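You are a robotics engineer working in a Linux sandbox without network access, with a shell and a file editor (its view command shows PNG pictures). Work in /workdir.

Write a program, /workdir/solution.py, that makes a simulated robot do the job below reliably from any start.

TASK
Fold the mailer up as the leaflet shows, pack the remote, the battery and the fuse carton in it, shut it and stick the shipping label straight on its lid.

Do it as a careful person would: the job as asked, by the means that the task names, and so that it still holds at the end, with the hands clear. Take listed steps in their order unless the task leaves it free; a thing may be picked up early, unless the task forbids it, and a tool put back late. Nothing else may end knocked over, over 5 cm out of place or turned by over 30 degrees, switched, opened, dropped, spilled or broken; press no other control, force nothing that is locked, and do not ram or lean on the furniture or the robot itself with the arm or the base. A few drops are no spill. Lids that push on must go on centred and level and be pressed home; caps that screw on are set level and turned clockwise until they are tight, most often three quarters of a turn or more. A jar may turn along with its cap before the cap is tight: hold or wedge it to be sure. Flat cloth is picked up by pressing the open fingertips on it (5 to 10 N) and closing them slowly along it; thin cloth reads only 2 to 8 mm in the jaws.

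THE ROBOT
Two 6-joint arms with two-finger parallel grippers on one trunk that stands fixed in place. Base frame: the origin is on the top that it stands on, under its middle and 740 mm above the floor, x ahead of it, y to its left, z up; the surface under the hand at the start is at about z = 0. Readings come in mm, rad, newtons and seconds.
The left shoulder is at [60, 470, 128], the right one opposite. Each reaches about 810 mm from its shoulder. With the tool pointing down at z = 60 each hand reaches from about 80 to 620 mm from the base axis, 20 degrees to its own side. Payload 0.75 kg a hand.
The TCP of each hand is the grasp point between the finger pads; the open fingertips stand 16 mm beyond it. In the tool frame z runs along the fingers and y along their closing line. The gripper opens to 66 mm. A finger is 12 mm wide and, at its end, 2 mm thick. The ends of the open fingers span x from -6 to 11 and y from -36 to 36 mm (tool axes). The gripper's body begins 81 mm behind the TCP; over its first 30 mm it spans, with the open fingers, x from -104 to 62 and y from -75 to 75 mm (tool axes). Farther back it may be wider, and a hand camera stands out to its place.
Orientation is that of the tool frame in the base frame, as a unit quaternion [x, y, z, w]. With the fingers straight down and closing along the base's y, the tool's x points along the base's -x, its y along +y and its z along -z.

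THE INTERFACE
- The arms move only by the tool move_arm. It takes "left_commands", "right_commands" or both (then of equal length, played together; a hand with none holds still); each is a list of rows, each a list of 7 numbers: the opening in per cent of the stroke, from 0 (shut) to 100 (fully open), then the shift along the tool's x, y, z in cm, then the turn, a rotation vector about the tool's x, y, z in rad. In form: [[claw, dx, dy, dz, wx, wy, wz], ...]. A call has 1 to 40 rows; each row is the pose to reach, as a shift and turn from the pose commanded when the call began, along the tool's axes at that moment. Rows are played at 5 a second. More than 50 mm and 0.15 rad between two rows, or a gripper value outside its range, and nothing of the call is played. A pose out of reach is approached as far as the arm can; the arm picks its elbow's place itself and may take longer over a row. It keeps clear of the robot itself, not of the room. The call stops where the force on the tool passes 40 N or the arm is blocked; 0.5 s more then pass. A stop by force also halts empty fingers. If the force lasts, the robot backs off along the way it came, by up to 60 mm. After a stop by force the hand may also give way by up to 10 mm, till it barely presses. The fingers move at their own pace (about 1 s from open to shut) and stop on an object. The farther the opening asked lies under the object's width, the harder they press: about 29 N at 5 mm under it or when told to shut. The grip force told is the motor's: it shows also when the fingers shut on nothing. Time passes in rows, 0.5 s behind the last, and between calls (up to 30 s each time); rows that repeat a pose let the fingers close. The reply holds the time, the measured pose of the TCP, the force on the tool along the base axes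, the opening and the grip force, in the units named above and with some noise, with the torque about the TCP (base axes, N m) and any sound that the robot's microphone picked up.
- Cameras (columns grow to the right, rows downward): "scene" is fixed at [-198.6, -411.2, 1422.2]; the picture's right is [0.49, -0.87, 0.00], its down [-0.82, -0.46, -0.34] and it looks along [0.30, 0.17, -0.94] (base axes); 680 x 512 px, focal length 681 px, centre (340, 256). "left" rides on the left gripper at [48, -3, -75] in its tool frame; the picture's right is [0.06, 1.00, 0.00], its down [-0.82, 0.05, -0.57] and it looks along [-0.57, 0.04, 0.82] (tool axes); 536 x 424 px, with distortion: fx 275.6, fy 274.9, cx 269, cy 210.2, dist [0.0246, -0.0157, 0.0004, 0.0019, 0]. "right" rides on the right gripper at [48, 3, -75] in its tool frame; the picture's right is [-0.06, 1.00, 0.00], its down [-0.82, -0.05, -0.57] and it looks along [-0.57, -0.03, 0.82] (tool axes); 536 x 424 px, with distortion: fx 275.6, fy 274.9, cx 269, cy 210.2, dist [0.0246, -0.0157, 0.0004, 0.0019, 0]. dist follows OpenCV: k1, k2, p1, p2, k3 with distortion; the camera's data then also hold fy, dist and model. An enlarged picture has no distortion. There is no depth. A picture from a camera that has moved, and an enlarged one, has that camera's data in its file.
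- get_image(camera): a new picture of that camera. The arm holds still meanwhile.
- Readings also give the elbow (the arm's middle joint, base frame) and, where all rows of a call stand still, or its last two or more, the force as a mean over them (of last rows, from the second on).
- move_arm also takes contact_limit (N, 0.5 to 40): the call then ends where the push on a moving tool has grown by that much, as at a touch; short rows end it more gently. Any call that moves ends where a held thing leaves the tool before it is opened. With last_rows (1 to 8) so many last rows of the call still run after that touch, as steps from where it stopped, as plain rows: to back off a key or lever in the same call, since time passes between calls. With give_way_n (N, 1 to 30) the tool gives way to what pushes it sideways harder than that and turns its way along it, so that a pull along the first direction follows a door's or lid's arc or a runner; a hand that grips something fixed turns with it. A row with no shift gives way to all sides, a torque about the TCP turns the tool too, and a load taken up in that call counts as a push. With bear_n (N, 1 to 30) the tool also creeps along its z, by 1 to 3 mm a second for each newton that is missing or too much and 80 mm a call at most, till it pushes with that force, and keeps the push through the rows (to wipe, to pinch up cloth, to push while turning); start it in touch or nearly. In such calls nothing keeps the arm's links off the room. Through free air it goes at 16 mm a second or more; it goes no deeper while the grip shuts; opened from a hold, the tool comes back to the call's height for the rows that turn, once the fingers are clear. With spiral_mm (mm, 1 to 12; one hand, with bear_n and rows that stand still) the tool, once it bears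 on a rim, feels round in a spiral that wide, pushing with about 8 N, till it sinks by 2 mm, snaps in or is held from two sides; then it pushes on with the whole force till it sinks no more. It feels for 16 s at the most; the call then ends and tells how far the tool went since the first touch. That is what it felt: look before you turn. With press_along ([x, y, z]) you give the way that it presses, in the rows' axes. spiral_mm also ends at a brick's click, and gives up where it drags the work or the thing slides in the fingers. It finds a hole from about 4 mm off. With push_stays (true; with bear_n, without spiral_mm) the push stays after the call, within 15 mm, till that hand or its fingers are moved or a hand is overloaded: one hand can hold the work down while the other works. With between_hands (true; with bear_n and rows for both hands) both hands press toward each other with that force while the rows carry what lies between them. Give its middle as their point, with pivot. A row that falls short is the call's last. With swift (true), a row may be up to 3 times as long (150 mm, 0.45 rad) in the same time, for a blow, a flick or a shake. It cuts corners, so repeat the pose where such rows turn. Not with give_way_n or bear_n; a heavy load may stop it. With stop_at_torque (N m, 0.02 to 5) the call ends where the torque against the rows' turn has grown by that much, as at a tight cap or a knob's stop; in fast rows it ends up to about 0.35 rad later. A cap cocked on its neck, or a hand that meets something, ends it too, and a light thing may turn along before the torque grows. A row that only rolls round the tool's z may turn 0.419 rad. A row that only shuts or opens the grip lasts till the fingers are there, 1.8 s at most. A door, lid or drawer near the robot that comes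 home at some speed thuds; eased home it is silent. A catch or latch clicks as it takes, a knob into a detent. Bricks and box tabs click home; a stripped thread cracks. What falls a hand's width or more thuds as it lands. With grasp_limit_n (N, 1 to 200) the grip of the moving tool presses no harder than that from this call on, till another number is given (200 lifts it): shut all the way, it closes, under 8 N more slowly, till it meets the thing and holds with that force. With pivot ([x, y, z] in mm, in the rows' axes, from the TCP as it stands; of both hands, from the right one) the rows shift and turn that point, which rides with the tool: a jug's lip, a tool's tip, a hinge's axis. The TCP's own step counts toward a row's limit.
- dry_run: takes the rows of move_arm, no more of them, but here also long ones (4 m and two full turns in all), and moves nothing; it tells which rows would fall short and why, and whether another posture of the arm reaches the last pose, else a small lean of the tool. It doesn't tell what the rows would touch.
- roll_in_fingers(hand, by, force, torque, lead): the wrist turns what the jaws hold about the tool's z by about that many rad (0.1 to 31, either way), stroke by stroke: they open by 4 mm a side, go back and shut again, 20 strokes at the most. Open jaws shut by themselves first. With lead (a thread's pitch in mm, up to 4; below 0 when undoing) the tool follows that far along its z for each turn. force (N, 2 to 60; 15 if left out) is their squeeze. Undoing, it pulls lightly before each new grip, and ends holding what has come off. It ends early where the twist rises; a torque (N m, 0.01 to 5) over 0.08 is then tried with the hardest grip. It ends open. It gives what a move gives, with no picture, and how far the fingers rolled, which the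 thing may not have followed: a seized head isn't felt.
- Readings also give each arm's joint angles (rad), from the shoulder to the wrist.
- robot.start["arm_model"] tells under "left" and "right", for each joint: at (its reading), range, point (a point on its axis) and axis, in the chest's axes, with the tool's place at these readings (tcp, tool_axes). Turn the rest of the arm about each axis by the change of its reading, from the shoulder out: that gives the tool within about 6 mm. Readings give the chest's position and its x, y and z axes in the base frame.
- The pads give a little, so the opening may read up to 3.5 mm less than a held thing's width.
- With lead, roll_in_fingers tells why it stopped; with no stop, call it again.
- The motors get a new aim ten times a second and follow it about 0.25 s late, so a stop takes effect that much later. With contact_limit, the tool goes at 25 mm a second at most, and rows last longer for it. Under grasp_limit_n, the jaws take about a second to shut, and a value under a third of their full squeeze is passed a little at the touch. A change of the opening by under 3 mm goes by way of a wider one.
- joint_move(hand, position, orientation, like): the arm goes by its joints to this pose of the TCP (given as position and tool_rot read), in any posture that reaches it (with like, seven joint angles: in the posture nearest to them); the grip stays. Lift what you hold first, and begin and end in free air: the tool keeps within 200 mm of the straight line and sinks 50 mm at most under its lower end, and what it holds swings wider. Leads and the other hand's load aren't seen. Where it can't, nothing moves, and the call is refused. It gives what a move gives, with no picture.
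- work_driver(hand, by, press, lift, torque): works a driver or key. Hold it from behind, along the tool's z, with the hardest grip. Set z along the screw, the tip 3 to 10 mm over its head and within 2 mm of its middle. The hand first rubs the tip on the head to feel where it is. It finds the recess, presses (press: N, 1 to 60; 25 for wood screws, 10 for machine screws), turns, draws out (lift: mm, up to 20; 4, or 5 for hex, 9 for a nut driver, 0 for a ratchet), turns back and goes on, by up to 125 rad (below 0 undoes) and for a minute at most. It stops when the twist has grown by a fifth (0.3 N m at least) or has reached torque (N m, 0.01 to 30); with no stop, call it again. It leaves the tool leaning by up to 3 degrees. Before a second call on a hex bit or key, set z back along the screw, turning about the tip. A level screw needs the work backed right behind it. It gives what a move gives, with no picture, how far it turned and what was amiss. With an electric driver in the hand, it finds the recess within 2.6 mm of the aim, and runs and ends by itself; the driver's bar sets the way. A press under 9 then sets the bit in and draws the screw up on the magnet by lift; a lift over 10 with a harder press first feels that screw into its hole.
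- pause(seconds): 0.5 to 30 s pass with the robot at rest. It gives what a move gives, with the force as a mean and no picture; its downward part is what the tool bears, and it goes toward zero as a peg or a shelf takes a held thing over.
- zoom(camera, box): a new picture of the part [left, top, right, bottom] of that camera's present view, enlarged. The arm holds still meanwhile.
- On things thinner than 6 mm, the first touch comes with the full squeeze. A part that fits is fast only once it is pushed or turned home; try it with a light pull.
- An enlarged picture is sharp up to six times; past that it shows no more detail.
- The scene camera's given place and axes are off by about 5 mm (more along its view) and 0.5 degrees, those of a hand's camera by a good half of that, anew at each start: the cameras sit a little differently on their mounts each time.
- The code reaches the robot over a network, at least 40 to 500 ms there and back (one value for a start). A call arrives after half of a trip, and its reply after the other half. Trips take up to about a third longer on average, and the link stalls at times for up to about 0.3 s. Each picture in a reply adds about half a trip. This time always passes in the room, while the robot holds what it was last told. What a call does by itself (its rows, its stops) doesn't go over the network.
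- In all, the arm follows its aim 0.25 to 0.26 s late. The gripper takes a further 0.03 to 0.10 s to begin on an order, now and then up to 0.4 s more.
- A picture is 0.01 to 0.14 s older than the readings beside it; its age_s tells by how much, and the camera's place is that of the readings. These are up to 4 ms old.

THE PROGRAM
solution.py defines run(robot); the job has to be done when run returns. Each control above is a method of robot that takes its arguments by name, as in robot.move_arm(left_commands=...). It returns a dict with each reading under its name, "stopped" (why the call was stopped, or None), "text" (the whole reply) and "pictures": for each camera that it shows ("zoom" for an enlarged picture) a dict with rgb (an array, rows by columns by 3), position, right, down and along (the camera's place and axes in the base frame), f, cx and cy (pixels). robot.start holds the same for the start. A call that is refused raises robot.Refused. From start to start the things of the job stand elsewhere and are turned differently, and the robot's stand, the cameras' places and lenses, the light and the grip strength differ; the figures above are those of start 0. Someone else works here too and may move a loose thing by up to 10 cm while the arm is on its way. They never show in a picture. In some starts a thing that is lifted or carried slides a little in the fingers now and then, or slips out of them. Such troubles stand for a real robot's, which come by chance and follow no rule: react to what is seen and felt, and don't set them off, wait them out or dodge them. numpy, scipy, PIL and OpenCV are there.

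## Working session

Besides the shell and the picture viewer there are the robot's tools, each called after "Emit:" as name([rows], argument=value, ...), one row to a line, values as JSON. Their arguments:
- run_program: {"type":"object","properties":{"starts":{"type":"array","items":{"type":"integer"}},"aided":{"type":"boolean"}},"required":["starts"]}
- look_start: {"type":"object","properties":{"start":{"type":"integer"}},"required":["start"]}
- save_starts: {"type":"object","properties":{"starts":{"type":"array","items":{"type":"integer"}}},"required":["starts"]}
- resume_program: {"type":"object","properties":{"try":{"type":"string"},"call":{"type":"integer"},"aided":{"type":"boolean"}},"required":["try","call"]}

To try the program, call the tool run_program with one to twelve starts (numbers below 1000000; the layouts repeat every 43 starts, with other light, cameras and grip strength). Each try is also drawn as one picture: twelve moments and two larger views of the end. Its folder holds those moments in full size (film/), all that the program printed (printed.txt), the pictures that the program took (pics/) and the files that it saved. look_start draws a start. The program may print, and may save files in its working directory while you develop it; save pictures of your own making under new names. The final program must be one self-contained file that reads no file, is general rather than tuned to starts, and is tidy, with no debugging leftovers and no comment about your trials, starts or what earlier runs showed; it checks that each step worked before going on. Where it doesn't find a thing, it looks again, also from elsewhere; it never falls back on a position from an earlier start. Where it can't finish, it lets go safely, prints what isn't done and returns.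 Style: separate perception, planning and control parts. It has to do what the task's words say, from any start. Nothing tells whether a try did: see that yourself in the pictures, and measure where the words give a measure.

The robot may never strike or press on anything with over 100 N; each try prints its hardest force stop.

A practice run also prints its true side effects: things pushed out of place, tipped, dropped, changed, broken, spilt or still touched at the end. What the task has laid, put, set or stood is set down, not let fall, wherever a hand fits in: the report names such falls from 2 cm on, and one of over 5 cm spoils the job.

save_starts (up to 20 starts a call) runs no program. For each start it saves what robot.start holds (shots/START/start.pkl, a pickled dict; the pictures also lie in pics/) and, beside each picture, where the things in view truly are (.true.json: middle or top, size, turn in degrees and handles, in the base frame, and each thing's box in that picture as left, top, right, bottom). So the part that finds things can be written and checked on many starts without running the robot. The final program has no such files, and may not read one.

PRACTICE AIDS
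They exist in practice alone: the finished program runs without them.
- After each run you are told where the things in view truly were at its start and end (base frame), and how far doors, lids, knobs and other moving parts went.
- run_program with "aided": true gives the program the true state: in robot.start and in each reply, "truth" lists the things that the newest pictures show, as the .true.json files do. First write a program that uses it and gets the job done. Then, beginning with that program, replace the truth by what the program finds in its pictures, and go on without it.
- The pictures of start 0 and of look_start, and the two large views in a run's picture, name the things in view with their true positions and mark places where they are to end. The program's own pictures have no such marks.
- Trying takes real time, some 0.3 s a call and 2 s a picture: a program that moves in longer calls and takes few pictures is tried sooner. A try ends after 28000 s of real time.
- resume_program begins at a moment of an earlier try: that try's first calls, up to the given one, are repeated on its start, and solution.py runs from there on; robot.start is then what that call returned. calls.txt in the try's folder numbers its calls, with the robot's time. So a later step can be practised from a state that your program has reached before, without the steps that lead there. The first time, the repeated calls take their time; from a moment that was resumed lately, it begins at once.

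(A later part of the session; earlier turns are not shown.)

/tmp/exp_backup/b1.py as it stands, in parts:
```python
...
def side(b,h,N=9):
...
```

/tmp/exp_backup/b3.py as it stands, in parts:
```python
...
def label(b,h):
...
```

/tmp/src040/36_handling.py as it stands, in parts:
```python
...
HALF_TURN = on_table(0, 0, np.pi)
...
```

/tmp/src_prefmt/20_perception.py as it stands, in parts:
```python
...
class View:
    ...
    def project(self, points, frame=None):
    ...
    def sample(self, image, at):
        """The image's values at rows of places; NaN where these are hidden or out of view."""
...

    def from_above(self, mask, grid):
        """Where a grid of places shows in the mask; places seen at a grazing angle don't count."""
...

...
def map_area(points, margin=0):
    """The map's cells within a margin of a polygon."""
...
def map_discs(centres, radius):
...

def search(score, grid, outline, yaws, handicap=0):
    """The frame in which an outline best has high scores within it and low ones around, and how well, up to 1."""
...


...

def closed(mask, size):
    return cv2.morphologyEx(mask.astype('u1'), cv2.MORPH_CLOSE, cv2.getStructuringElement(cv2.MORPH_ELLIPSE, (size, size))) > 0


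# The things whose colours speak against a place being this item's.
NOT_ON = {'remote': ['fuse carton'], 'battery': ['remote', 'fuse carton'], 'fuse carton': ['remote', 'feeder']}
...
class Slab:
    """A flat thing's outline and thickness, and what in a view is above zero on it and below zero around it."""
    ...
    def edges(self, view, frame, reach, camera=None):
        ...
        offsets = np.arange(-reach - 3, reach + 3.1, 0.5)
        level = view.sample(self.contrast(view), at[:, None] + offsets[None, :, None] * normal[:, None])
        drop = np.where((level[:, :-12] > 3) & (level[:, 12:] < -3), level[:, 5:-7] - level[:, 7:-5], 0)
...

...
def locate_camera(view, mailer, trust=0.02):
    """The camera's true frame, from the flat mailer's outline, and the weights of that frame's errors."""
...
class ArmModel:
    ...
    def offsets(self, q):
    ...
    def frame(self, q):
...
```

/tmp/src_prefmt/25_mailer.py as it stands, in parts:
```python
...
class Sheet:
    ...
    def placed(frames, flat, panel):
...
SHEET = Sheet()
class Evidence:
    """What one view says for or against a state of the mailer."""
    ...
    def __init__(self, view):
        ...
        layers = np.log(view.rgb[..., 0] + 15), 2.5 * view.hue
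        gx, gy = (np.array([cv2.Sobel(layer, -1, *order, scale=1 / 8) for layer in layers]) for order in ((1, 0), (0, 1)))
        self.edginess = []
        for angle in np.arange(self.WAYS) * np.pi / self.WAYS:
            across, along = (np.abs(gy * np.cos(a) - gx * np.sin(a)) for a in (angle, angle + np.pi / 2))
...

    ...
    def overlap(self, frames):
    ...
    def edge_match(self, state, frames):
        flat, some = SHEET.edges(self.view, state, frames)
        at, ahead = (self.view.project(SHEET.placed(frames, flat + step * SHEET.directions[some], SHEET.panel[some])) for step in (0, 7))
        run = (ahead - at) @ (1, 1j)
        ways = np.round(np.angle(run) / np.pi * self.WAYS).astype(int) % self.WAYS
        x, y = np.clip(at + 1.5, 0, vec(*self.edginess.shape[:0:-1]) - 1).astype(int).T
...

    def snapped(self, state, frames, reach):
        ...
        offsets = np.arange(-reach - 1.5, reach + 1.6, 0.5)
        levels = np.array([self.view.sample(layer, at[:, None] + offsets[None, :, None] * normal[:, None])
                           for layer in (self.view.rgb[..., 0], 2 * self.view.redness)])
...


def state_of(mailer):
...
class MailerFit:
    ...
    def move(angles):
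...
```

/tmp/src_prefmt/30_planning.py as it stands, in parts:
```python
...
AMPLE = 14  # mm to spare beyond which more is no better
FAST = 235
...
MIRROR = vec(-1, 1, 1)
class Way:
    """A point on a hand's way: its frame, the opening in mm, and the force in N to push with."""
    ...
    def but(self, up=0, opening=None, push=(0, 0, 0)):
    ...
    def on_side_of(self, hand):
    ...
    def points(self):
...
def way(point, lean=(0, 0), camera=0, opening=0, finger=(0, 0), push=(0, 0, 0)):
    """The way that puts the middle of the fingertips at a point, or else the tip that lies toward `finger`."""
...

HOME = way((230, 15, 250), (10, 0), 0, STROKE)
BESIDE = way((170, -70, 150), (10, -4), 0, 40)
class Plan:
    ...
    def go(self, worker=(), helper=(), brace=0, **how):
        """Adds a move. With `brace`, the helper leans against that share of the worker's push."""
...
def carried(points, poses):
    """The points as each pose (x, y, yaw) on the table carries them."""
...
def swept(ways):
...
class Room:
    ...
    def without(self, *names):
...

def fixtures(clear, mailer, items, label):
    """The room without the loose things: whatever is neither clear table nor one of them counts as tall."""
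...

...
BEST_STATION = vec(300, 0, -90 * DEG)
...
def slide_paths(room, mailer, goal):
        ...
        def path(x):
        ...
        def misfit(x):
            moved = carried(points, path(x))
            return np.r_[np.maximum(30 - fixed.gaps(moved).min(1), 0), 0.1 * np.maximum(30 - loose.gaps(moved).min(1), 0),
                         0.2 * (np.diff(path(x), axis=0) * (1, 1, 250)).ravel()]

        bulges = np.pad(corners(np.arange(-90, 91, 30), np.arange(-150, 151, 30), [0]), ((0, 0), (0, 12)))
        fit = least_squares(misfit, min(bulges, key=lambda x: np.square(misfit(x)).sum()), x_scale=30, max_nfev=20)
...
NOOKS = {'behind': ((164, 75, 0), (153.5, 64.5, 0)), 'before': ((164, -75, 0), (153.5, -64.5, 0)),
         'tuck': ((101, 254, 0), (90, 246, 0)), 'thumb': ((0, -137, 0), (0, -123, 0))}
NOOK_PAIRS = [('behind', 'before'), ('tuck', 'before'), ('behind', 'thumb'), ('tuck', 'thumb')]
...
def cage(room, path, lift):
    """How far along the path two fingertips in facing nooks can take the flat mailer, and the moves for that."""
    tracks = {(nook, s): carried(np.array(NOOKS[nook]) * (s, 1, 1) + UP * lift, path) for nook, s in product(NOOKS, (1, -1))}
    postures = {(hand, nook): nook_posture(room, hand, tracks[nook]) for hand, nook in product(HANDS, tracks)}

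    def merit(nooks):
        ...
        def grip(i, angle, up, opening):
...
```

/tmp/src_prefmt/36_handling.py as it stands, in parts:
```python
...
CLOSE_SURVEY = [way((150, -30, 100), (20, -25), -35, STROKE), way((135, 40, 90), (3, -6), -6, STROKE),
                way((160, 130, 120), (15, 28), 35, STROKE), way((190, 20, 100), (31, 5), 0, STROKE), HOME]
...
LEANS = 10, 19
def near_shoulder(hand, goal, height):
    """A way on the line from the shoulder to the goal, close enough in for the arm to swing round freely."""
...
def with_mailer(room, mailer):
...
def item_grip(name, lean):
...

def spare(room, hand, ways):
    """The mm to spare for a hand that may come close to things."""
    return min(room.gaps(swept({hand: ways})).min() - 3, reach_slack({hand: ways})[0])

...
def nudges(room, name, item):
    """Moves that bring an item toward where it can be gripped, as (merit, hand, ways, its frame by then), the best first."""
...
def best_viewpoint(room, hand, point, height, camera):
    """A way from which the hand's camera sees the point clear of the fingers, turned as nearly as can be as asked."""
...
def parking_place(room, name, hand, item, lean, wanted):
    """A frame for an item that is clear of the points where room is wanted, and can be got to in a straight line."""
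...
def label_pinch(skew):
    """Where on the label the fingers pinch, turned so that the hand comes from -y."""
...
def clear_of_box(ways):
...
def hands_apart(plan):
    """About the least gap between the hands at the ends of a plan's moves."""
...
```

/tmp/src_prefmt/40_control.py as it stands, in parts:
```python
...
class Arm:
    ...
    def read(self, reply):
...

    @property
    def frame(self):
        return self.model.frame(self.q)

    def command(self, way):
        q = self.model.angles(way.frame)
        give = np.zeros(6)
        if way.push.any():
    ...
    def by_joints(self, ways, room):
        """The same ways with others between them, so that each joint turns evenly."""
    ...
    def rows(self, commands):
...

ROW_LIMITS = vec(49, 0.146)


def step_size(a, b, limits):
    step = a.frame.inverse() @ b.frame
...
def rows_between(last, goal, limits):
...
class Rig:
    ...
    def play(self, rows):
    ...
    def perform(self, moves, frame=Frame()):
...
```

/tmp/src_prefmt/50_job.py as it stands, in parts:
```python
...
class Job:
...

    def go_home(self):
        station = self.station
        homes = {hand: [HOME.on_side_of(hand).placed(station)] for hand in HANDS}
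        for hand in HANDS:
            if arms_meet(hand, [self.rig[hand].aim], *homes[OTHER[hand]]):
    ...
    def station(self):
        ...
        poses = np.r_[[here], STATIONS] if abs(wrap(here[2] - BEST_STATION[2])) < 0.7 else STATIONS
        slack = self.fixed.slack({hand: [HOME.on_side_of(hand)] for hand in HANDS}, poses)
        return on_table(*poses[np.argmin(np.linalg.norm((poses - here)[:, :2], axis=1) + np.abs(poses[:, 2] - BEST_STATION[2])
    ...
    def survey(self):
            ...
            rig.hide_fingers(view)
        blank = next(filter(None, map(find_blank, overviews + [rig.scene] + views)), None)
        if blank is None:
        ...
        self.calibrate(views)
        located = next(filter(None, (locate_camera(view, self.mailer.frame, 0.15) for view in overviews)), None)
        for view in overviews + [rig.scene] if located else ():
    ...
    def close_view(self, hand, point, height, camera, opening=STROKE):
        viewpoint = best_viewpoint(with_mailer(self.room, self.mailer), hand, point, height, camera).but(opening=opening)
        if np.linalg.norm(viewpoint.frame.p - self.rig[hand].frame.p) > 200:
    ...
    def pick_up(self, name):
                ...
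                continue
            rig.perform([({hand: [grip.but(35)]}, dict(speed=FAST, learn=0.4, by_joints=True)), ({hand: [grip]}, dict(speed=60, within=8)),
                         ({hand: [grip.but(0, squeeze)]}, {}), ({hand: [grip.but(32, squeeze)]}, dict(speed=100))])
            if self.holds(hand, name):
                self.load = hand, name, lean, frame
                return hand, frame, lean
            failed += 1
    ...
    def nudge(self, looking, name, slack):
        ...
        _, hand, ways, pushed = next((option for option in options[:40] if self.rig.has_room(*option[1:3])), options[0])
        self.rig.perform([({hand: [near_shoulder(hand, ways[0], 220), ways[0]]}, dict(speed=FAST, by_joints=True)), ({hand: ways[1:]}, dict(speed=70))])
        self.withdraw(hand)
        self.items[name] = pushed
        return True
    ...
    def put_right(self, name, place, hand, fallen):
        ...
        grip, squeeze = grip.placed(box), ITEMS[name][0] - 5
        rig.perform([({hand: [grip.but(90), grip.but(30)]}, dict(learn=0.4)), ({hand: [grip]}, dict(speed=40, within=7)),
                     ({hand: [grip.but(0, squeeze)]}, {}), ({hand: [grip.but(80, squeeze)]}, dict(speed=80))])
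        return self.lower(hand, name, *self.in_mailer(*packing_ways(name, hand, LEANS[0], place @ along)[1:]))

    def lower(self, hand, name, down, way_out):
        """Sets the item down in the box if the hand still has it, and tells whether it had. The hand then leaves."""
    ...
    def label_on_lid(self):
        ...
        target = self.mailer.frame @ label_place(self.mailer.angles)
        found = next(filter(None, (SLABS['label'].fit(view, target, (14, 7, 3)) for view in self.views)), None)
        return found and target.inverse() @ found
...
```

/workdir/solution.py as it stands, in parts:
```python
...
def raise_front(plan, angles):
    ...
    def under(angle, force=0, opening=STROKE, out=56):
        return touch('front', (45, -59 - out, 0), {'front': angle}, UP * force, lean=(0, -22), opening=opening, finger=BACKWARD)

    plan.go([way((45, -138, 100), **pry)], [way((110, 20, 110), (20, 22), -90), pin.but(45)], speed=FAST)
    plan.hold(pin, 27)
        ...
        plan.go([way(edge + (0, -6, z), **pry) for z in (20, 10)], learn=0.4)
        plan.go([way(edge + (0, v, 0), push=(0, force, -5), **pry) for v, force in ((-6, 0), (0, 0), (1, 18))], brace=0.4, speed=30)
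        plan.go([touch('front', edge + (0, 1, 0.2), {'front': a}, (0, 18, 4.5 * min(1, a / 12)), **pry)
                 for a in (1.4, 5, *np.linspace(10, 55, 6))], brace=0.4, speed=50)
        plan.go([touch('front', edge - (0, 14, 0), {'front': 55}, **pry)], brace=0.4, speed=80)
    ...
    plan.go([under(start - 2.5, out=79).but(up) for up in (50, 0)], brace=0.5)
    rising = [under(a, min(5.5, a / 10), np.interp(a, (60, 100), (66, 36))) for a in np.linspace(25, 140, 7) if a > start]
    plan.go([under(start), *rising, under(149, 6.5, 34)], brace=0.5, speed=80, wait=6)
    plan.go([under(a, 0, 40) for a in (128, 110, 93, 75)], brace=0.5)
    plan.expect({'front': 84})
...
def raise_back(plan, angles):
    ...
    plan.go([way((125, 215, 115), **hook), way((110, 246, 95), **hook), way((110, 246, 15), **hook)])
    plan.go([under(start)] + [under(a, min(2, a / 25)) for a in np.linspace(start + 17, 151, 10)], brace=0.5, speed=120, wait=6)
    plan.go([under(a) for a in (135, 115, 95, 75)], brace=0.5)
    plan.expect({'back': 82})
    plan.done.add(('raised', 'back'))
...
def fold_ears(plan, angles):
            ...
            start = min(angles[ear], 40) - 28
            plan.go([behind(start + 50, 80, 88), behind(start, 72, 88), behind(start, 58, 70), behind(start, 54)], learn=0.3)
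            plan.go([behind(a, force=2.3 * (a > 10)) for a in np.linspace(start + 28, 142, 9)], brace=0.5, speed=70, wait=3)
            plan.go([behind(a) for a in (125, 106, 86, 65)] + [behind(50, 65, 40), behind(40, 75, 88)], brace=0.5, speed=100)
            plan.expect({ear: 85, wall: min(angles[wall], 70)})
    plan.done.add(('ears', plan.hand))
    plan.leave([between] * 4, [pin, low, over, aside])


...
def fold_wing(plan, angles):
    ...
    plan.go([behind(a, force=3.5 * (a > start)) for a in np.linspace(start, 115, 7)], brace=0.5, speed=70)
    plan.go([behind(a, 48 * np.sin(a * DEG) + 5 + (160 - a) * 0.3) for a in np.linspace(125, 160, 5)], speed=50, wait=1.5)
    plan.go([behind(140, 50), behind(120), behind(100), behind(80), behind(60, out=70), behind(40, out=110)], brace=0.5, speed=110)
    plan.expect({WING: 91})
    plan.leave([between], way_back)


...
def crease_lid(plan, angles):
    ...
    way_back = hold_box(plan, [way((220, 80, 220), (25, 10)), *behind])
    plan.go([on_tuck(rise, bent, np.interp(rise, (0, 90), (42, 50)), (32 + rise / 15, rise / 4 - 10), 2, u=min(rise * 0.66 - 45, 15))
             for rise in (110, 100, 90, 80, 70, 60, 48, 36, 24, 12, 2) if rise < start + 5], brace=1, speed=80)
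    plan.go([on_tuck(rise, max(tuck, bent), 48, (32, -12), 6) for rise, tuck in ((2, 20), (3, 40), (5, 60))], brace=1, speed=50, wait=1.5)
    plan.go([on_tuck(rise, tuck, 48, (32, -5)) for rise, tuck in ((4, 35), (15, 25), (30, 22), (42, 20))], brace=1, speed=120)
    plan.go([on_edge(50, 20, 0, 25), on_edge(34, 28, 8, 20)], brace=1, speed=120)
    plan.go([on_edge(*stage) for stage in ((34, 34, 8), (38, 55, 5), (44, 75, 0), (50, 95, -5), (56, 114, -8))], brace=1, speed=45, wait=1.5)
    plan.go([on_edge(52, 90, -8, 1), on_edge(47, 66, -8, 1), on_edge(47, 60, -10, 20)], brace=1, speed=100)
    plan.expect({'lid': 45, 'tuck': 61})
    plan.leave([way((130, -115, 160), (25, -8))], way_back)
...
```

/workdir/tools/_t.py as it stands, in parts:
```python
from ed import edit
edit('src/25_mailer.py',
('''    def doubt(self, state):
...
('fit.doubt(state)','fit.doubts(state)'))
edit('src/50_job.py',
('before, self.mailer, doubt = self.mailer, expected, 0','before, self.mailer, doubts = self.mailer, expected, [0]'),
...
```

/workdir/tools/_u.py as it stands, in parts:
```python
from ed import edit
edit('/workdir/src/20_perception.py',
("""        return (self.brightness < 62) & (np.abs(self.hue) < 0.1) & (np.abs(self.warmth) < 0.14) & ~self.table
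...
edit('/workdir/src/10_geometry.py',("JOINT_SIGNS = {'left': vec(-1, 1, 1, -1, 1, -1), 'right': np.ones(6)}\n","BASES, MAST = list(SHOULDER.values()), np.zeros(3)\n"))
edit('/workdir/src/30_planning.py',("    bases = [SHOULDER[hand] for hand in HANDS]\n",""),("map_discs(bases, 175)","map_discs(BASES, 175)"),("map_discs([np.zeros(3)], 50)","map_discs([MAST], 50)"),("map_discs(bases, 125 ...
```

```bash
cd /workdir && tools/py.sh <<'E'
from lines import relines
from ed import edit
relines('10',{251:'''
    return {name if isinstance(name, str) else (name[0], name[1] * SIDE[hand]): angle for name, angle in angles.items()}'''})
relines('20',{
27:'''
        reddish = self.hue > np.where(self.brightness > 90, 0.01, 0.05)
        self.card = reddish & (self.warmth > 0.06) & (self.warmth < 0.36)''',
51:'''
        shown = np.where(self.free, image, np.nan).astype('f4')
        return cv2.remap(shown, at[..., 0], at[..., 1], cv2.INTER_LINEAR, borderValue=np.nan)''',
(68,69):'''
        dark = self.brightness < 62
        grey = (np.abs(self.hue) < np.where(dark, 0.1, 0.06)) & (np.abs(self.warmth) < 0.14) & ~self.table
        return grey & dark if name == 'feeder' else grey''',
(106,108):'''
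        polygon = outline[:, :2] @ rot_z(yaw)[:2, :2].T / step + half
        cv2.fillPoly(shape, [np.round(polygon * 16).astype('i4')], 1, shift=4)
        pattern = 2 * shape - cv2.dilate(shape, disc(7))
        pattern /= np.abs(pattern).sum()
        match = cv2.filter2D(score.astype('f4'), -1, pattern, borderType=cv2.BORDER_CONSTANT) - handicap''',
116:'''
    score = 1.0 * view.from_above(view.card, grid) - view.from_above(view.table, grid)
    return search(score, grid, BLANK, np.arange(0, 360, 4))''',
120:'''
    return cv2.morphologyEx(mask.astype('u1'), cv2.MORPH_CLOSE, disc(size)) > 0''',
144:'''
    """The white patch of the label's size that shows best in any one view, with the feeder on its +y side."""''',
(152,153):'''
    if match <= 0.77:
        return None
    bare = np.any([view.from_above(view.table, grid) for view in views], 0)
    return min((frame, frame @ HALF_TURN), key=lambda turned: bare[map_area(feeder_outline(turned))].mean())''',
(217,219):'''
def whiteness(view):
    """Above zero on white paper, its print included."""
    return cv2.morphologyEx(view.rgb[..., 2].copy(), cv2.MORPH_CLOSE, np.ones((5, 5))) - 115


SLABS = {name: Slab(rectangle(size), size[2], lambda view: 9 - 160 * view.greenness, 2) for name, size in ITEMS.items()}
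SLABS['blank'] = Slab(np.c_[BLANK, np.zeros(len(BLANK))], CARD, lambda view: view.redness, 5)
SLABS['label'] = Slab(rectangle(LABEL), 0, whiteness, 2)''',
283:'''
        level = views[0].across(brightest if reach > 6 else np.exp(brightest), at, normal, offsets)''',
328:'''
                turn = cv2.Rodrigues(expected.R @ found.R.T)[0].ravel()
                rows.append(weights @ np.r_[expected.p - found.p, 300 * turn])'''})
edit('src/20_perception.py',
('''    def from_above(self, mask, grid):''','''    def across(self, image, at, normal, offsets):
        """The image's values on lines that cross an edge at these places."""
        return self.sample(image, at[:, None] + offsets[None, :, None] * normal[:, None])

    def from_above(self, mask, grid):'''),
('view.sample(self.contrast(view), at[:, None] + offsets[None, :, None] * normal[:, None])','view.across(self.contrast(view), at, normal, offsets)'),
('''def closed(mask, size):
    return cv2.morphologyEx(mask.astype('u1'), cv2.MORPH_CLOSE, disc(size)) > 0


''',''),
('''def search(score, grid''','''def disc(size):
    return cv2.getStructuringElement(cv2.MORPH_ELLIPSE, (size, size))


def closed(mask, size):
    return cv2.morphologyEx(mask.astype('u1'), cv2.MORPH_CLOSE, disc(size)) > 0


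def first_found(results):
    return next(filter(None, results), None)


def search(score, grid'''))
relines('25',{
25:'''
        child = beside * (beside > 0) * (self.parents[beside] == self.panel)
        self.hinge = np.where(self.parents[self.panel] == beside, self.panel, child)''',
69:'''
        gx, gy = (np.array([cv2.Sobel(layer, -1, *order, scale=1 / 8) for layer in layers])
                  for order in ((1, 0), (0, 1)))''',
74:'''
            spread = cv2.GaussianBlur(cv2.dilate(strength, np.ones((3, 3))), (0, 0), 1)
            self.edginess.append(np.pad((spread - 0.45) * view.free, 1))''',
97:'''
        at, ahead = (self.view.project(SHEET.placed(frames, flat + step * SHEET.directions[some], SHEET.panel[some]))
                     for step in (0, 7))''',
128:'''
        self.evidence = [Evidence(view) for view in views]
        self.expected, self.before = state_of(expected), state_of(before)''',
137:'''
        match = sum(e.overlap(frames) / 8 + (edges and e.edge_match(state, frames)) for e in self.evidence)
        return match - 8 * np.log1p(surprise / 8).sum()''',
(165,168):'''
                gaps = [((view.project(SHEET.placed(frames, flat, panel)) - seen) * normal).sum(1) * weight
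                        for view, flat, panel, seen, normal, weight in pairs]
                return np.concatenate(gaps + [change * 0.25])

            fit = least_squares(misfit, np.zeros(len(moves)), x_scale=100, loss='cauchy', f_scale=reach / 4, max_nfev=4)
            state = state + fit.x @ moves'''})
edit('src/25_mailer.py',('self.view.sample(layer, at[:, None] + offsets[None, :, None] * normal[:, None])','self.view.across(layer, at, normal, offsets)'))
relines('30',{
27:'''
        mirrored = Frame(self.frame.p * MIRROR, MIRROR[:, None] * self.frame.R * (1, -1, 1))
        return Way(mirrored, self.opening, self.push * MIRROR)''',
104:'''
    wrist = w.frame(-TIP - UP * WRIST_TO_TCP)
    return np.r_[w.points(), np.linspace(SHOULDER[hand], elbow, 6), np.linspace(elbow, wrist, 8)]''',
118:'''
        places, axes = np.array([f.p for f in frames]), np.array([f.R for f in frames])
        tcp = Frame(carried(places, poses), rot_z(poses[:, 2:]) @ axes)''',
168:'''
    known = clear | map_discs(BASES, 175)
    known |= map_area(mailer.frame(SLABS['blank'].points), 25) | map_area(feeder_outline(label), 40)''',
173:'''
    for name, (radius, height) in ARM_STANDS.items():''',
216:'''
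    """Rows of poses that take the mailer to the goal, clear of what is fixed and if possible of items; best first."""''',
(232,233):'''
            return np.r_[np.maximum(30 - fixed.gaps(moved).min(1), 0),
                         0.1 * np.maximum(30 - loose.gaps(moved).min(1), 0),
                         0.2 * (np.diff(path(x), axis=0) * (1, 1, 250)).ravel()]''',
238:'''
    tries.sort(key=lambda pair: pair[0])
    return [np.c_[carried(-middle[None], poses)[:, 0, :2], poses[:, 2]] for _, poses in tries]''',
267:'''
    # A fingertip that is pushed outward over the table digs in when near its shoulder, the more so the lower it is.''',
281:'''
    tracks = {(nook, s): carried(np.array(NOOKS[nook]) * (s, 1, 1) + UP * lift, path)
              for nook, s in product(NOOKS, (1, -1))}''',
299:'''
        onward = unit(np.gradient(own, axis=0)[i]) * (0 < i < end)
        return tip(hand, i, 1, 3.5 * unit(other[i] - own[i]) + 4.7 * onward - 5 * UP)''',
301:'''
    choices = product(NOOK_PAIRS, (1, -1), (HANDS, HANDS[::-1]))
    nooks = max((dict(zip(hands, zip(pair, (s, -s)))) for pair, s, hands in choices), key=merit)''',
(318,322):'''
        way_in = [aside.placed(mailer.frame), grip(0, front, 45, 40), grip(0, front, 0, 40)]
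        way_out = [grip(-1, 88, 45, 30), aside.placed(on_table(*path[-1]))]
        moves = [(way_in, dict(speed=FAST, learn=0.3)), ([grip(0, 88, 0, 20)], {}), ([grip(0, 88, 0, 0)], {}),
                 ([grip(i, 88, 1, 0) for i in range(len(path))], dict(speed=80, turn=0.25)),
                 ([grip(-1, 88, 0, 30)], {}), (way_out, dict(speed=FAST))]
        slack = room.slack({hand: [w for ways, _ in moves for w in ways]})[0]
        options.append((slack, [({hand: ways}, how) for ways, how in moves]))''',
327:'''
    """A path to the goal, how far along it the mailer gets in one go, and the moves. Stalls lift the fingertips."""'''})
edit('src/30_planning.py',('''def fixtures(clear''','''# What the arms' lower parts take up round their bases: radius and height.
ARM_STANDS = {'plates': (117, 25), 'bases': (108, 140), 'shoulders': (96, 200), 'upper arms': (68, 380)}


def fixtures(clear'''))
relines('33',{
27:'''
        return touch('front', (45, -59 - out, 0), {'front': angle}, UP * force,
                     lean=(0, -22), opening=opening, finger=BACKWARD)''',
33:'''
        plan.go([way(edge + (0, v, 0), push=(0, force, -5), **pry) for v, force in ((-6, 0), (0, 0), (1, 18))],
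                brace=0.4, speed=30)''',
39:'''
    rising = [under(a, min(5.5, a / 10), np.interp(a, (60, 100), (66, 36)))
              for a in np.linspace(25, 140, 7) if a > start]''',
77:'''
    plan.go([under(start)] + [under(a, min(2, a / 25)) for a in np.linspace(start + 17, 151, 10)],
            brace=0.5, speed=120, wait=6)''',
(103,105):'''
            plan.go([behind(start + 50, 80, 88), behind(start, 72, 88), behind(start, 58, 70), behind(start, 54)],
                    learn=0.3)
            plan.go([behind(a, force=2.3 * (a > 10)) for a in np.linspace(start + 28, 142, 9)],
                    brace=0.5, speed=70, wait=3)
            plan.go([behind(a) for a in (125, 106, 86, 65)] + [behind(50, 65, 40), behind(40, 75, 88)],
                    brace=0.5, speed=100)''',
127:'''
    stages = (15, 234, 1), (30, 230, 1.5), (45, 228, 1.5), (60, 228, 1.5)
    plan.go([under_side(a, 5, u, force, -25) for a, u, force in stages],''',
(168,169):'''
        over_ears = ((98, 119, 22, 40, 2, 0), (79, 114, 22, 34, 3, 1), (63, 104, 22, 34, 3, 3),
                     (55, 89, 22, 30, 2), (54, 80, 22, 30, 1))
        rise += [astride(1, *spot) for spot in over_ears[int(max(curl, 0) / 20):]]''',
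(210,211):'''
        down = (50, 70, 18, 52), (52, 62, 13, 48), (54, 54, 8, 45), (57, 46, 4, 42), (59, 36, 2, 40)
        plan.go([astride(-1, *spot) for spot in down], speed=50)
    together = (65, 29, 2, 34), (73, 26, 2, 26), (81, 26, 3, 18), (88, 27, 4, 12)
    plan.go([astride(-1, *spot) for spot in together], speed=50)''',
219:'''
    """The helper pins the box by the floor, or once packed by a rim, as the worker comes near. Gives its way back."""''',
(243,244):'''
    plan.go([behind(a, 48 * np.sin(a * DEG) + 5 + (160 - a) * 0.3) for a in np.linspace(125, 160, 5)],
            speed=50, wait=1.5)
    plan.go([behind(140, 50), behind(120), behind(100), behind(80), behind(60, out=70), behind(40, out=110)],
            brace=0.5, speed=110)''',
264:'''
    angles = {'back': back, 'lid': 180 - back - rise, 'tuck': tuck}
    return touch('tuck', (u, 244.5 + out, -1), angles, UP * force, lean=lean)''',
271:'''
        tip = edge - (0, 22 * np.tan((27 + lean) * DEG) + 1.5 + ahead, 22)
        return way(tip, (32, lean), push=vec(0, 3.5, -1) * (not ahead))''',
(276,279):'''
    plan.go([on_tuck(rise, bent, np.interp(rise, (0, 90), (42, 50)), (32 + rise / 15, rise / 4 - 10), 2,
                     u=min(rise * 0.66 - 45, 15))
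             for rise in (110, 100, 90, 80, 70, 60, 48, 36, 24, 12, 2) if rise < start + 5], brace=1, speed=80)
    plan.go([on_tuck(rise, max(tuck, bent), 48, (32, -12), 6) for rise, tuck in ((2, 20), (3, 40), (5, 60))],
            brace=1, speed=50, wait=1.5)
    plan.go([on_tuck(rise, tuck, 48, (32, -5)) for rise, tuck in ((4, 35), (15, 25), (30, 22), (42, 20))],
            brace=1, speed=120)''',
281:'''
    plan.go([on_edge(*stage) for stage in ((34, 34, 8), (38, 55, 5), (44, 75, 0), (50, 95, -5), (56, 114, -8))],
            brace=1, speed=45, wait=1.5)''',
288:'''
    """Folds the tuck flap under and draws it down behind the front wall; briskly, as only friction steers the lid."""''',
(293,294):'''
    stages = ((-59, 159, -15), (-72, 136, -16, 1), (-57, 121, -18, 3), (-43, 107, -20, 4), (-43, 106, -20, 4),
              (-45, 90, -22, 4.5), (-48, 74, -24, 4.5), (-51, 69, -24, 3))
    plan.go([at(*stage) for stage in stages], brace=0.7)''',
314:'''
    """The leaflet's first step still to do and the hands that may do it; None when it is time to pack or to label."""''',
323:'''
        lesser = min(angles[ear, SIDE[hand]] for ear in ('front ear', 'back ear'))
        if lesser < least and angles['outer', SIDE[hand]] < 14:'''})
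relines('36',{
15:'''
    x, y = SHOULDER[hand][:2] + unit(out) * np.clip(np.linalg.norm(out), 270, 330)
    return Way(Frame((x, y, height), goal.frame.R), goal.opening)''',
37:'''
    """The hand for an item, the item's frame turned to suit it, its lean and the mm to spare. Favours a ready hand."""
    def graded(hand, frame, lean):
        ways = [item_grip(name, lean).but(up).placed(frame) for up in (0, 40)]
        return hand, frame, lean, spare(room.without(name), hand, ways)
 ''',
(43,44):'''
    return max((graded(*choice) for choice in product(HANDS, (item, item @ HALF_TURN), LEANS)), key=merit)''',
(52,54):'''
        run_up = -12 - abs(lean) / 2
        yield ([way(start + along * by + UP * up, unit((x, y)) * lean, np.arctan2(y, x) / DEG + camera)
                for by, up in ((run_up, 45), (run_up, 0), (length - 5, 0), (length - 15, 45))],
               10 + abs(lean) / 10 + abs(aside))''',
(60,63):'''
    stages = [(0, 0, 14), *[(0, 0, -5)] * 4, (length, 0, -5), *[(length, 0, 14)] * 4]
    for lean, camera in product((15, 35), (90, -90)) if quarter % 2 else ():
        yield ([way((0, end * (long / 2 - 11 + by), 7 + up), (0, end * lean), camera, width + wider).placed(item)
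                for by, up, wider in ((0, 45, 14), *stages, (length, 45, 14))], lean / 10)''',
67:'''
    """Moves that bring an item toward where it can be gripped: (merit, hand, ways, its frame by then), best first."""''',
87:'''
        slack = min(room.slack({hand: [viewpoint(*option)]})[0], AMPLE)
        return slack - abs(option[0] - camera) / 30 - abs(option[1]) / 10''',
(100,101):'''
    lifted = {hand: [item_grip(name, lean).but(40)]}
    for share in (0.25, 0.5, 0.75):
        slack.append(others.slack(lifted, here + (poses - here) * share, outline + UP * 40) + 10)''',
125:'''
    tilted = Frame(UP * (CARD + 9 * abs(tilt)), rot_y(tilt))
    return item_grip(name, LEANS[0]).but(opening=opening).placed(item @ along @ tilted), along''',
129:'''
    """The ways into the box, down to the place, and out. Near a side wall the hand tilts, to clear it."""''',
132:'''
    tilted = Frame(UP * (0.5 + abs(np.sin(tilt)) * width / 2), rot_y(tilt))
    put = item_grip(name, lean).but(opening=width - 5).placed(place @ tilted)''',
(143,144):'''
BENDS_AND_SKEWS = (52, 0), (60, 0), (55, 25), (54, 35), (52, 45), (51, 55), (50, 65), (35, 65)
LABEL_GRIPS = {(bend, s * skew, camera) for (bend, skew), s, camera in product(BENDS_AND_SKEWS, (1, -1), (0, 180))}''',
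155:'''
    bent = lip @ Frame(R=rot_x(-bend * DEG)) @ lip.inverse()
    pinch = bent @ label_pinch(skew) @ way((0, 0, 0), (0, -90), camera).frame''',
193:'''
    """Lets the label's far end touch the lid and lays it back. The helper pins it as the finger peels off its glue."""''',
254:'''
    ways = plan.ways()
    return min(room.slack(ways, poses).max(), hands_apart(plan) - 15, clear_of_box(ways[plan.hand]), AMPLE)'''})
edit('src/36_handling.py',('hand, ways)\n \n','hand, ways)\n\n'))
relines('40',{
111:'''
            brakes = i == legs - 1 and rows_between(last, goal, (9, 0.04)) > count
            eased = [count - 0.45, count - 0.13] if brakes else []''',
(125,126):'''
            fine += [{hand: Way(last[hand].frame.toward(w.frame, i / parts), w.opening) for hand, w in row.items()}
                     for i in range(1, parts + 1)]''',
130:'''
        """Sets anew the command that rows count from, which isn't told at the start or after a call ended early."""''',
144:'''
            commands = {hand + '_commands': self[hand].rows([row[hand] for row in rows[1:41]]) for hand in HANDS}
            reply = self.robot.move_arm(**commands)''',
(146,147):'''
            let_go, short = LET_GO.search(reply['text']), FELL_SHORT.findall(reply['text'])''',
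185:'''
            route = other.by_joints([near_shoulder(other.hand, aside, 270)], self.room)
            self.play(self.commands({other.hand: route}, FAST, 0.73))''',
188:'''
        """Tells whether all the moves were made. Blocked hands that have pushed on nothing yet go back as they came."""''',
221:'''
        """Both hands ease off, let go and rise; one by one and away from their shoulders, if that is blocked."""'''})
edit('src/40_control.py',('''ROW_LIMITS = vec(49, 0.146)
''','''ROW_LIMITS = vec(49, 0.146)
LET_GO = re.compile(r'stopped in row (\\d+).*left the tool')
FELL_SHORT = re.compile(r'(left|right) hand out of reach.*?row (\\d+).*?short by ([\\d.]+) mm and ([\\d.]+) rad')
'''))
relines('50',{
(48,49):'''
        return max(np.linalg.norm(self.rig[hand].aim.frame.p - home.frame.p) for hand, home in self.homes.items())''',
(57,58):'''
        detour = np.linalg.norm((poses - here)[:, :2], axis=1) + np.abs(poses[:, 2] - BEST_STATION[2])
        return on_table(*poses[np.argmin(detour + 50 * np.maximum(-5 - slack, 0))])''',
64:'''
            self.rig.move(with_both_hands(w, frame), FAST, learn=0.4 * (w is not HOME))''',
122:'''
        viewpoint = best_viewpoint(self.surroundings, hand, point, height, camera).but(opening=opening)''',
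(184,185):'''
            rig.perform([({hand: [grip.but(35)]}, dict(speed=FAST, learn=0.4, by_joints=True)),
                         ({hand: [grip]}, dict(speed=60, within=8)),
                         ({hand: [grip.but(0, squeeze)]}, {}),
                         ({hand: [grip.but(32, squeeze)]}, dict(speed=100))])''',
195:'''
        options = nudges(self.surroundings, name, self.items[name])[3 * self.tries['nudge the', name]:]''',
201:'''
        self.rig.perform([({hand: [near_shoulder(hand, ways[0], 220), ways[0]]}, dict(speed=FAST, by_joints=True)),
                          ({hand: ways[1:]}, dict(speed=70))])''',
223:'''
                place = parking_place(self.surroundings, name, hand, frame, lean, wanted[wanted[:, 2] < 35])''',
249:'''
        """Looks from above for an item that has slipped. If it is in the box, gives the hand there and its frame."""''',
(267,268):'''
        rig.perform([({hand: [grip.but(90), grip.but(30)]}, dict(learn=0.4)),
                     ({hand: [grip]}, dict(speed=40, within=7)),
                     ({hand: [grip.but(0, squeeze)]}, {}),
                     ({hand: [grip.but(80, squeeze)]}, dict(speed=80))])''',
285:'''
        """Gives the item's frame in the box. Whenever it slips, it is taken up again from where it lies."""''',
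317:'''
            hands = [swept(ways) for ways, _ in moves]
            self.clear_items(np.concatenate([*carried(mailer.points(), path), *hands, *later]))''',
326:'''
        ways = [w for w in CLOSE_SURVEY if w is HOME or self.room.slack(with_both_hands(w), pose)[0] > 0]''',
331:'''
        graded = [(fixed.slack(plan.ways(), pose[None])[0], plan) for plan in next_plans(self.mailer)]
        return max(graded, key=lambda pair: pair[0])''',
399:'''
        """Shows the hand to the other's camera. Gives how the label has slipped in the fingers; None if unseen."""''',
(404,406):'''
        view, pinch = rig.look(OTHER[hand]), label_pinch(grip[1])
        expected = rig[hand].frame @ shown.frame.inverse() @ expected
        turns = [on_table(0, 0, by * DEG) for by in sorted(range(-75, 76, 15), key=abs)]
        guesses = (expected @ pinch @ turn @ pinch.inverse() for turn in turns)
        seen = first_found(SLABS['label'].fit(view, guess, (12, 6, 3)) for guess in guesses)''',
413:'''
        guesses = (self.label @ Frame((0, by, 0)) for by in (0, 15, 30, 45))
        found = first_found(SLABS['label'].fit(view, guess, (14, 7, 4)) for guess in guesses)'''})
s=open('../src/50_job.py').read().replace('with_mailer(self.room, self.mailer)','self.surroundings'); open('../src/50_job.py','w').write(s)
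edit('src/50_job.py',
('''    def go_home(self):
        station = self.station
        homes = {hand: [HOME.on_side_of(hand).placed(station)] for hand in HANDS}
''','''    @property
    def surroundings(self):
        return with_mailer(self.room, self.mailer)

    def go_home(self):
        homes = with_both_hands(HOME, self.station)
'''),
('''        return max(np.linalg.norm(self.rig[hand].aim.frame.p - home.frame.p) for hand, home in self.homes.items())''',
'''        homes = with_both_hands(HOME, self.station)
        return max(np.linalg.norm(self.rig[hand].aim.frame.p - home.frame.p) for hand, (home,) in homes.items())'''),
('self.fixed.slack({hand: [HOME.on_side_of(hand)] for hand in HANDS}, poses)','self.fixed.slack(with_both_hands(HOME), poses)'),
('next(filter(None, map(find_blank, overviews + [rig.scene] + views)), None)','first_found(map(find_blank, overviews + [rig.scene] + views))'),
('next(filter(None, (locate_camera(view, self.mailer.frame, 0.15) for view in overviews)), None)','first_found(locate_camera(view, self.mailer.frame, 0.15) for view in overviews)'),
("next(filter(None, (SLABS['label'].fit(view, target, (14, 7, 3)) for view in self.views)), None)","first_found(SLABS['label'].fit(view, target, (14, 7, 3)) for view in self.views)"))
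edit('src/30_planning.py',('''HOME = way((230''','''def with_both_hands(w, frame=Frame()):
    """A way for the right hand, and its mirror image for the left."""
    return {hand: [w.on_side_of(hand).placed(frame)] for hand in HANDS}


HOME = way((230'''))
E
./mk.sh; awk 'length>120{print NR": "$0}' solution.py; grep -n ' $' solution.py; diff <(cat /tmp/src_prefmt/*.py) solution.py | grep -c '^[<>]'; cat tools/devtest.py; sed -n '150,200p' exp/dev2.py; cat exp/m0.py
```

```text
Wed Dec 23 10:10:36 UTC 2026
367
"""runs the dev build against a replayed survey followed by a perfect fake robot, to catch crashes"""
import rep,sys,os,numpy as np
os.makedirs('/tmp/t_start22',exist_ok=True); os.chdir('/tmp/t_start22')
G={'__name__':'solution'}; exec(compile(open('/workdir/solution.py').read(),'/workdir/solution.py','exec'),G)
class R(rep.Replay):
    def next(s,name):
        if s.i+1<len(s.log): s.i+=1; return s.reply(s.i)
        r=dict(s.reply({'move_arm':14,'get_image':9,'zoom':4}[name])); r['pictures']={**r['pictures'],**s.reply(10)['pictures']}; J=G['JOB']
        for h in('left','right'):
            a=J.rig[h]; F=G['forward'](h,a.wanted); r[h+'_position']=F.p; r[h+'_tool_rot']=G['Rotation'].from_matrix(F.R).as_quat(); r[h+'_width']=a.aim.opening+2
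        return r
R.joint_move=lambda s,**k:{**s.reply(0),'stopped':None}
R.dry_run=lambda s,**k:{'text':'','pictures':{}}
G['SLABS']['label'].fit=lambda v,f,r:f if r[0]==12 or G['JOB'].tries['lay the label',] else None
G['_real_fit']=lambda v,e,b:(e,0)
G['search_thing_']=G['search_thing']
G['find_thing']=lambda v,n,near:G['JOB'].label if n=='label' else G['JOB'].items[n]
G['run'](R('032_start22'))
print(open('out.txt').read()[-900:])
    SPY, OUT, MOVES, t0, VARIANT = Spy(robot), open('out.txt', 'w'), open('moves.txt', 'w'), time.time(), start_no()
    if RESUME:
        globals()['RESUME'] = RESUME[VARIANT] if isinstance(RESUME, dict) else RESUME
        d, SPY.G, SPY.T = pickle.load(open(f'/workdir/runs/{RESUME[0]}/ck/{RESUME[1]}.pkl', 'rb')); SPY.n = RESUME[1]
        JOB, rig = _Job.__new__(_Job), Rig.__new__(Rig); rig.__dict__.update(d['rig']); JOB.__dict__.update(d); JOB.rig, rig.robot = rig, SPY
        JOB.fixed, rig.scene = pickle.load(open(f'/workdir/runs/{RESUME[0]}/ck/fixed.pkl', 'rb')); JOB.tries.clear(); rig.room = JOB.fixed; JOB.__dict__.setdefault('pinch', None)
        for arm in rig.arms.values():
            if not hasattr(arm, 'adrift'): arm.read(robot.start) if 'left_position' in robot.start else arm.read(SPY.pause(seconds=0.5)); arm.adrift, arm.bias = True, np.zeros(6)
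    else: JOB = _Job(SPY)
    for n in ('survey', 'set_up', 'fold', 'pack', 'stick', 'inspect'):
        if n not in STAGES: setattr(JOB, n, lambda: None)
    Job = lambda robot: JOB
    _Job.count = limited(_Job.count)
    try: _run(SPY)
    except Exception: say(*[f'{f.name}:{f.lineno}' for f in traceback.extract_tb(sys.exc_info()[2])[-5:]], repr(sys.exc_info()[1])[:200]); print('CRASH')
    finally:
        Job = _Job
        say(f'END {SPY.t:.0f}s real {time.time() - t0:.0f}s', fmt(true_angles(SPY.T)), '|', in_box())
        pickle.dump((SPY.log, DATA, SPY.G), open('log.pkl', 'wb')); print('\n' * 1990)
RESUME, STAGES = None, 'survey set_up fold pack stick inspect'
RESUME, STAGES = None, 'survey set_up fold pack stick inspect'
MOST = 3
```

```bash
cd /workdir && sed -i "s/lambda v,e,b:(e,0)/lambda v,e,b:(e,[0])/" tools/devtest.py && cat > tools/same.py <<'E'
"""same.py file run: feeds a recorded run's replies to a build and prints a hash of its commands"""
import rep,sys,hashlib,numpy as np,time
G={'__name__':'solution'}; exec(compile(open(sys.argv[1]).read(),sys.argv[1],'exec'),G)
class R(rep.Replay):
    h=hashlib.md5()
    def call(s,name,k):
        s.h.update(repr({a:np.round(b,4).tolist() if isinstance(b,list) else b for a,b in k.items()}).encode()); return s.next(name)
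for n in ('move_arm','get_image','joint_move','zoom','dry_run'): setattr(R,n,lambda s,n=n,**k:s.call(n,k))
r=R(sys.argv[2]); t=time.process_time()
try: G['run'](r)
except AssertionError as e: print('diverged',e)
print(sys.argv[1],sys.argv[2],r.i,'/',len(r.log)-1,r.h.hexdigest()[:8],f'{time.process_time()-t:.0f}s')
E
cd tools; for r in 055_start426 055_start412; do (python3 same.py /tmp/before_fmt.py $r & python3 same.py ../solution.py $r; wait); done
```

```text
../solution.py 055_start426 437 / 437 fd7646c0 92s
/tmp/before_fmt.py 055_start426 437 / 437 fd7646c0 94s
../solution.py 055_start412 376 / 376 1f030157 69s
/tmp/before_fmt.py 055_start412 376 / 376 1f030157 69s
```

```bash
cd /workdir; python3 - <<'E'
import os,re,collections
d=collections.defaultdict(list)
for f in sorted(os.listdir('runs')):
    m=re.match(r'(\d+)_start(\d+)',f)
    if m and int(m[1])>=40 and int(m[1])!=54: d[int(m[2])%43].append(int(m[1]))
for l in sorted(range(43),key=lambda l:max(d[l],default=0)): print(l,d[l],end='; ')
E
tail -22 solution.py
```

```text
27 [49]; 30 [49]; 34 [42, 43, 44, 45, 49]; 35 [49]; 36 [49]; 38 [49]; 28 [49, 51]; 31 [49, 51]; 42 [49, 51]; 0 [40, 41, 42, 52]; 5 [40, 52]; 7 [43, 44, 45, 49, 50, 51, 52]; 12 [52]; 16 [40, 52]; 17 [40, 42, 52]; 19 [43, 45, 46, 47, 48, 51, 52]; 22 [43, 45, 52]; 26 [40, 42, 52]; 32 [49, 51, 52]; 33 [40, 42, 52]; 1 [42, 53]; 3 [53]; 4 [53]; 8 [43, 53]; 10 [53]; 14 [53]; 18 [40, 53]; 23 [43, 53]; 29 [42, 53]; 37 [40, 42, 53]; 41 [49, 51, 53]; 2 [40, 42, 52, 55]; 6 [43, 55]; 9 [43, 55]; 11 [40, 55]; 13 [40, 42, 43, 55]; 15 [43, 55]; 20 [42, 51, 55]; 21 [42, 55]; 24 [43, 55]; 25 [43, 55]; 39 [53, 55]; 40 [40, 55];         self.mailer.done.add('label laid')

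    def inspect(self):
        label = self.label_on_lid()
        if not label or abs(label.yaw) > 5 * DEG:
            raise CannotGoOn('the label is not seen to lie straight on the lid')


def run(robot):
    job = Job(robot)
    stages = [(job.survey, 'finding the things'), (job.set_up, 'placing the mailer'), (job.fold, 'folding the mailer'),
              (job.pack, 'packing the items'), (job.fold, 'shutting the lid'), (job.stick, 'sticking the label on'),
              (job.fold, 'pressing the label down'), (job.inspect, 'checking the parcel')]
    for i, (stage, _) in enumerate(stages):
        try:
            job.persist(stage)
        except (CannotGoOn, robot.Refused) as reason:
            print(f'Stopped: {reason}. Not done: {", ".join(name for _, name in stages[i:])}.')
            job.get_clear()
            return
```

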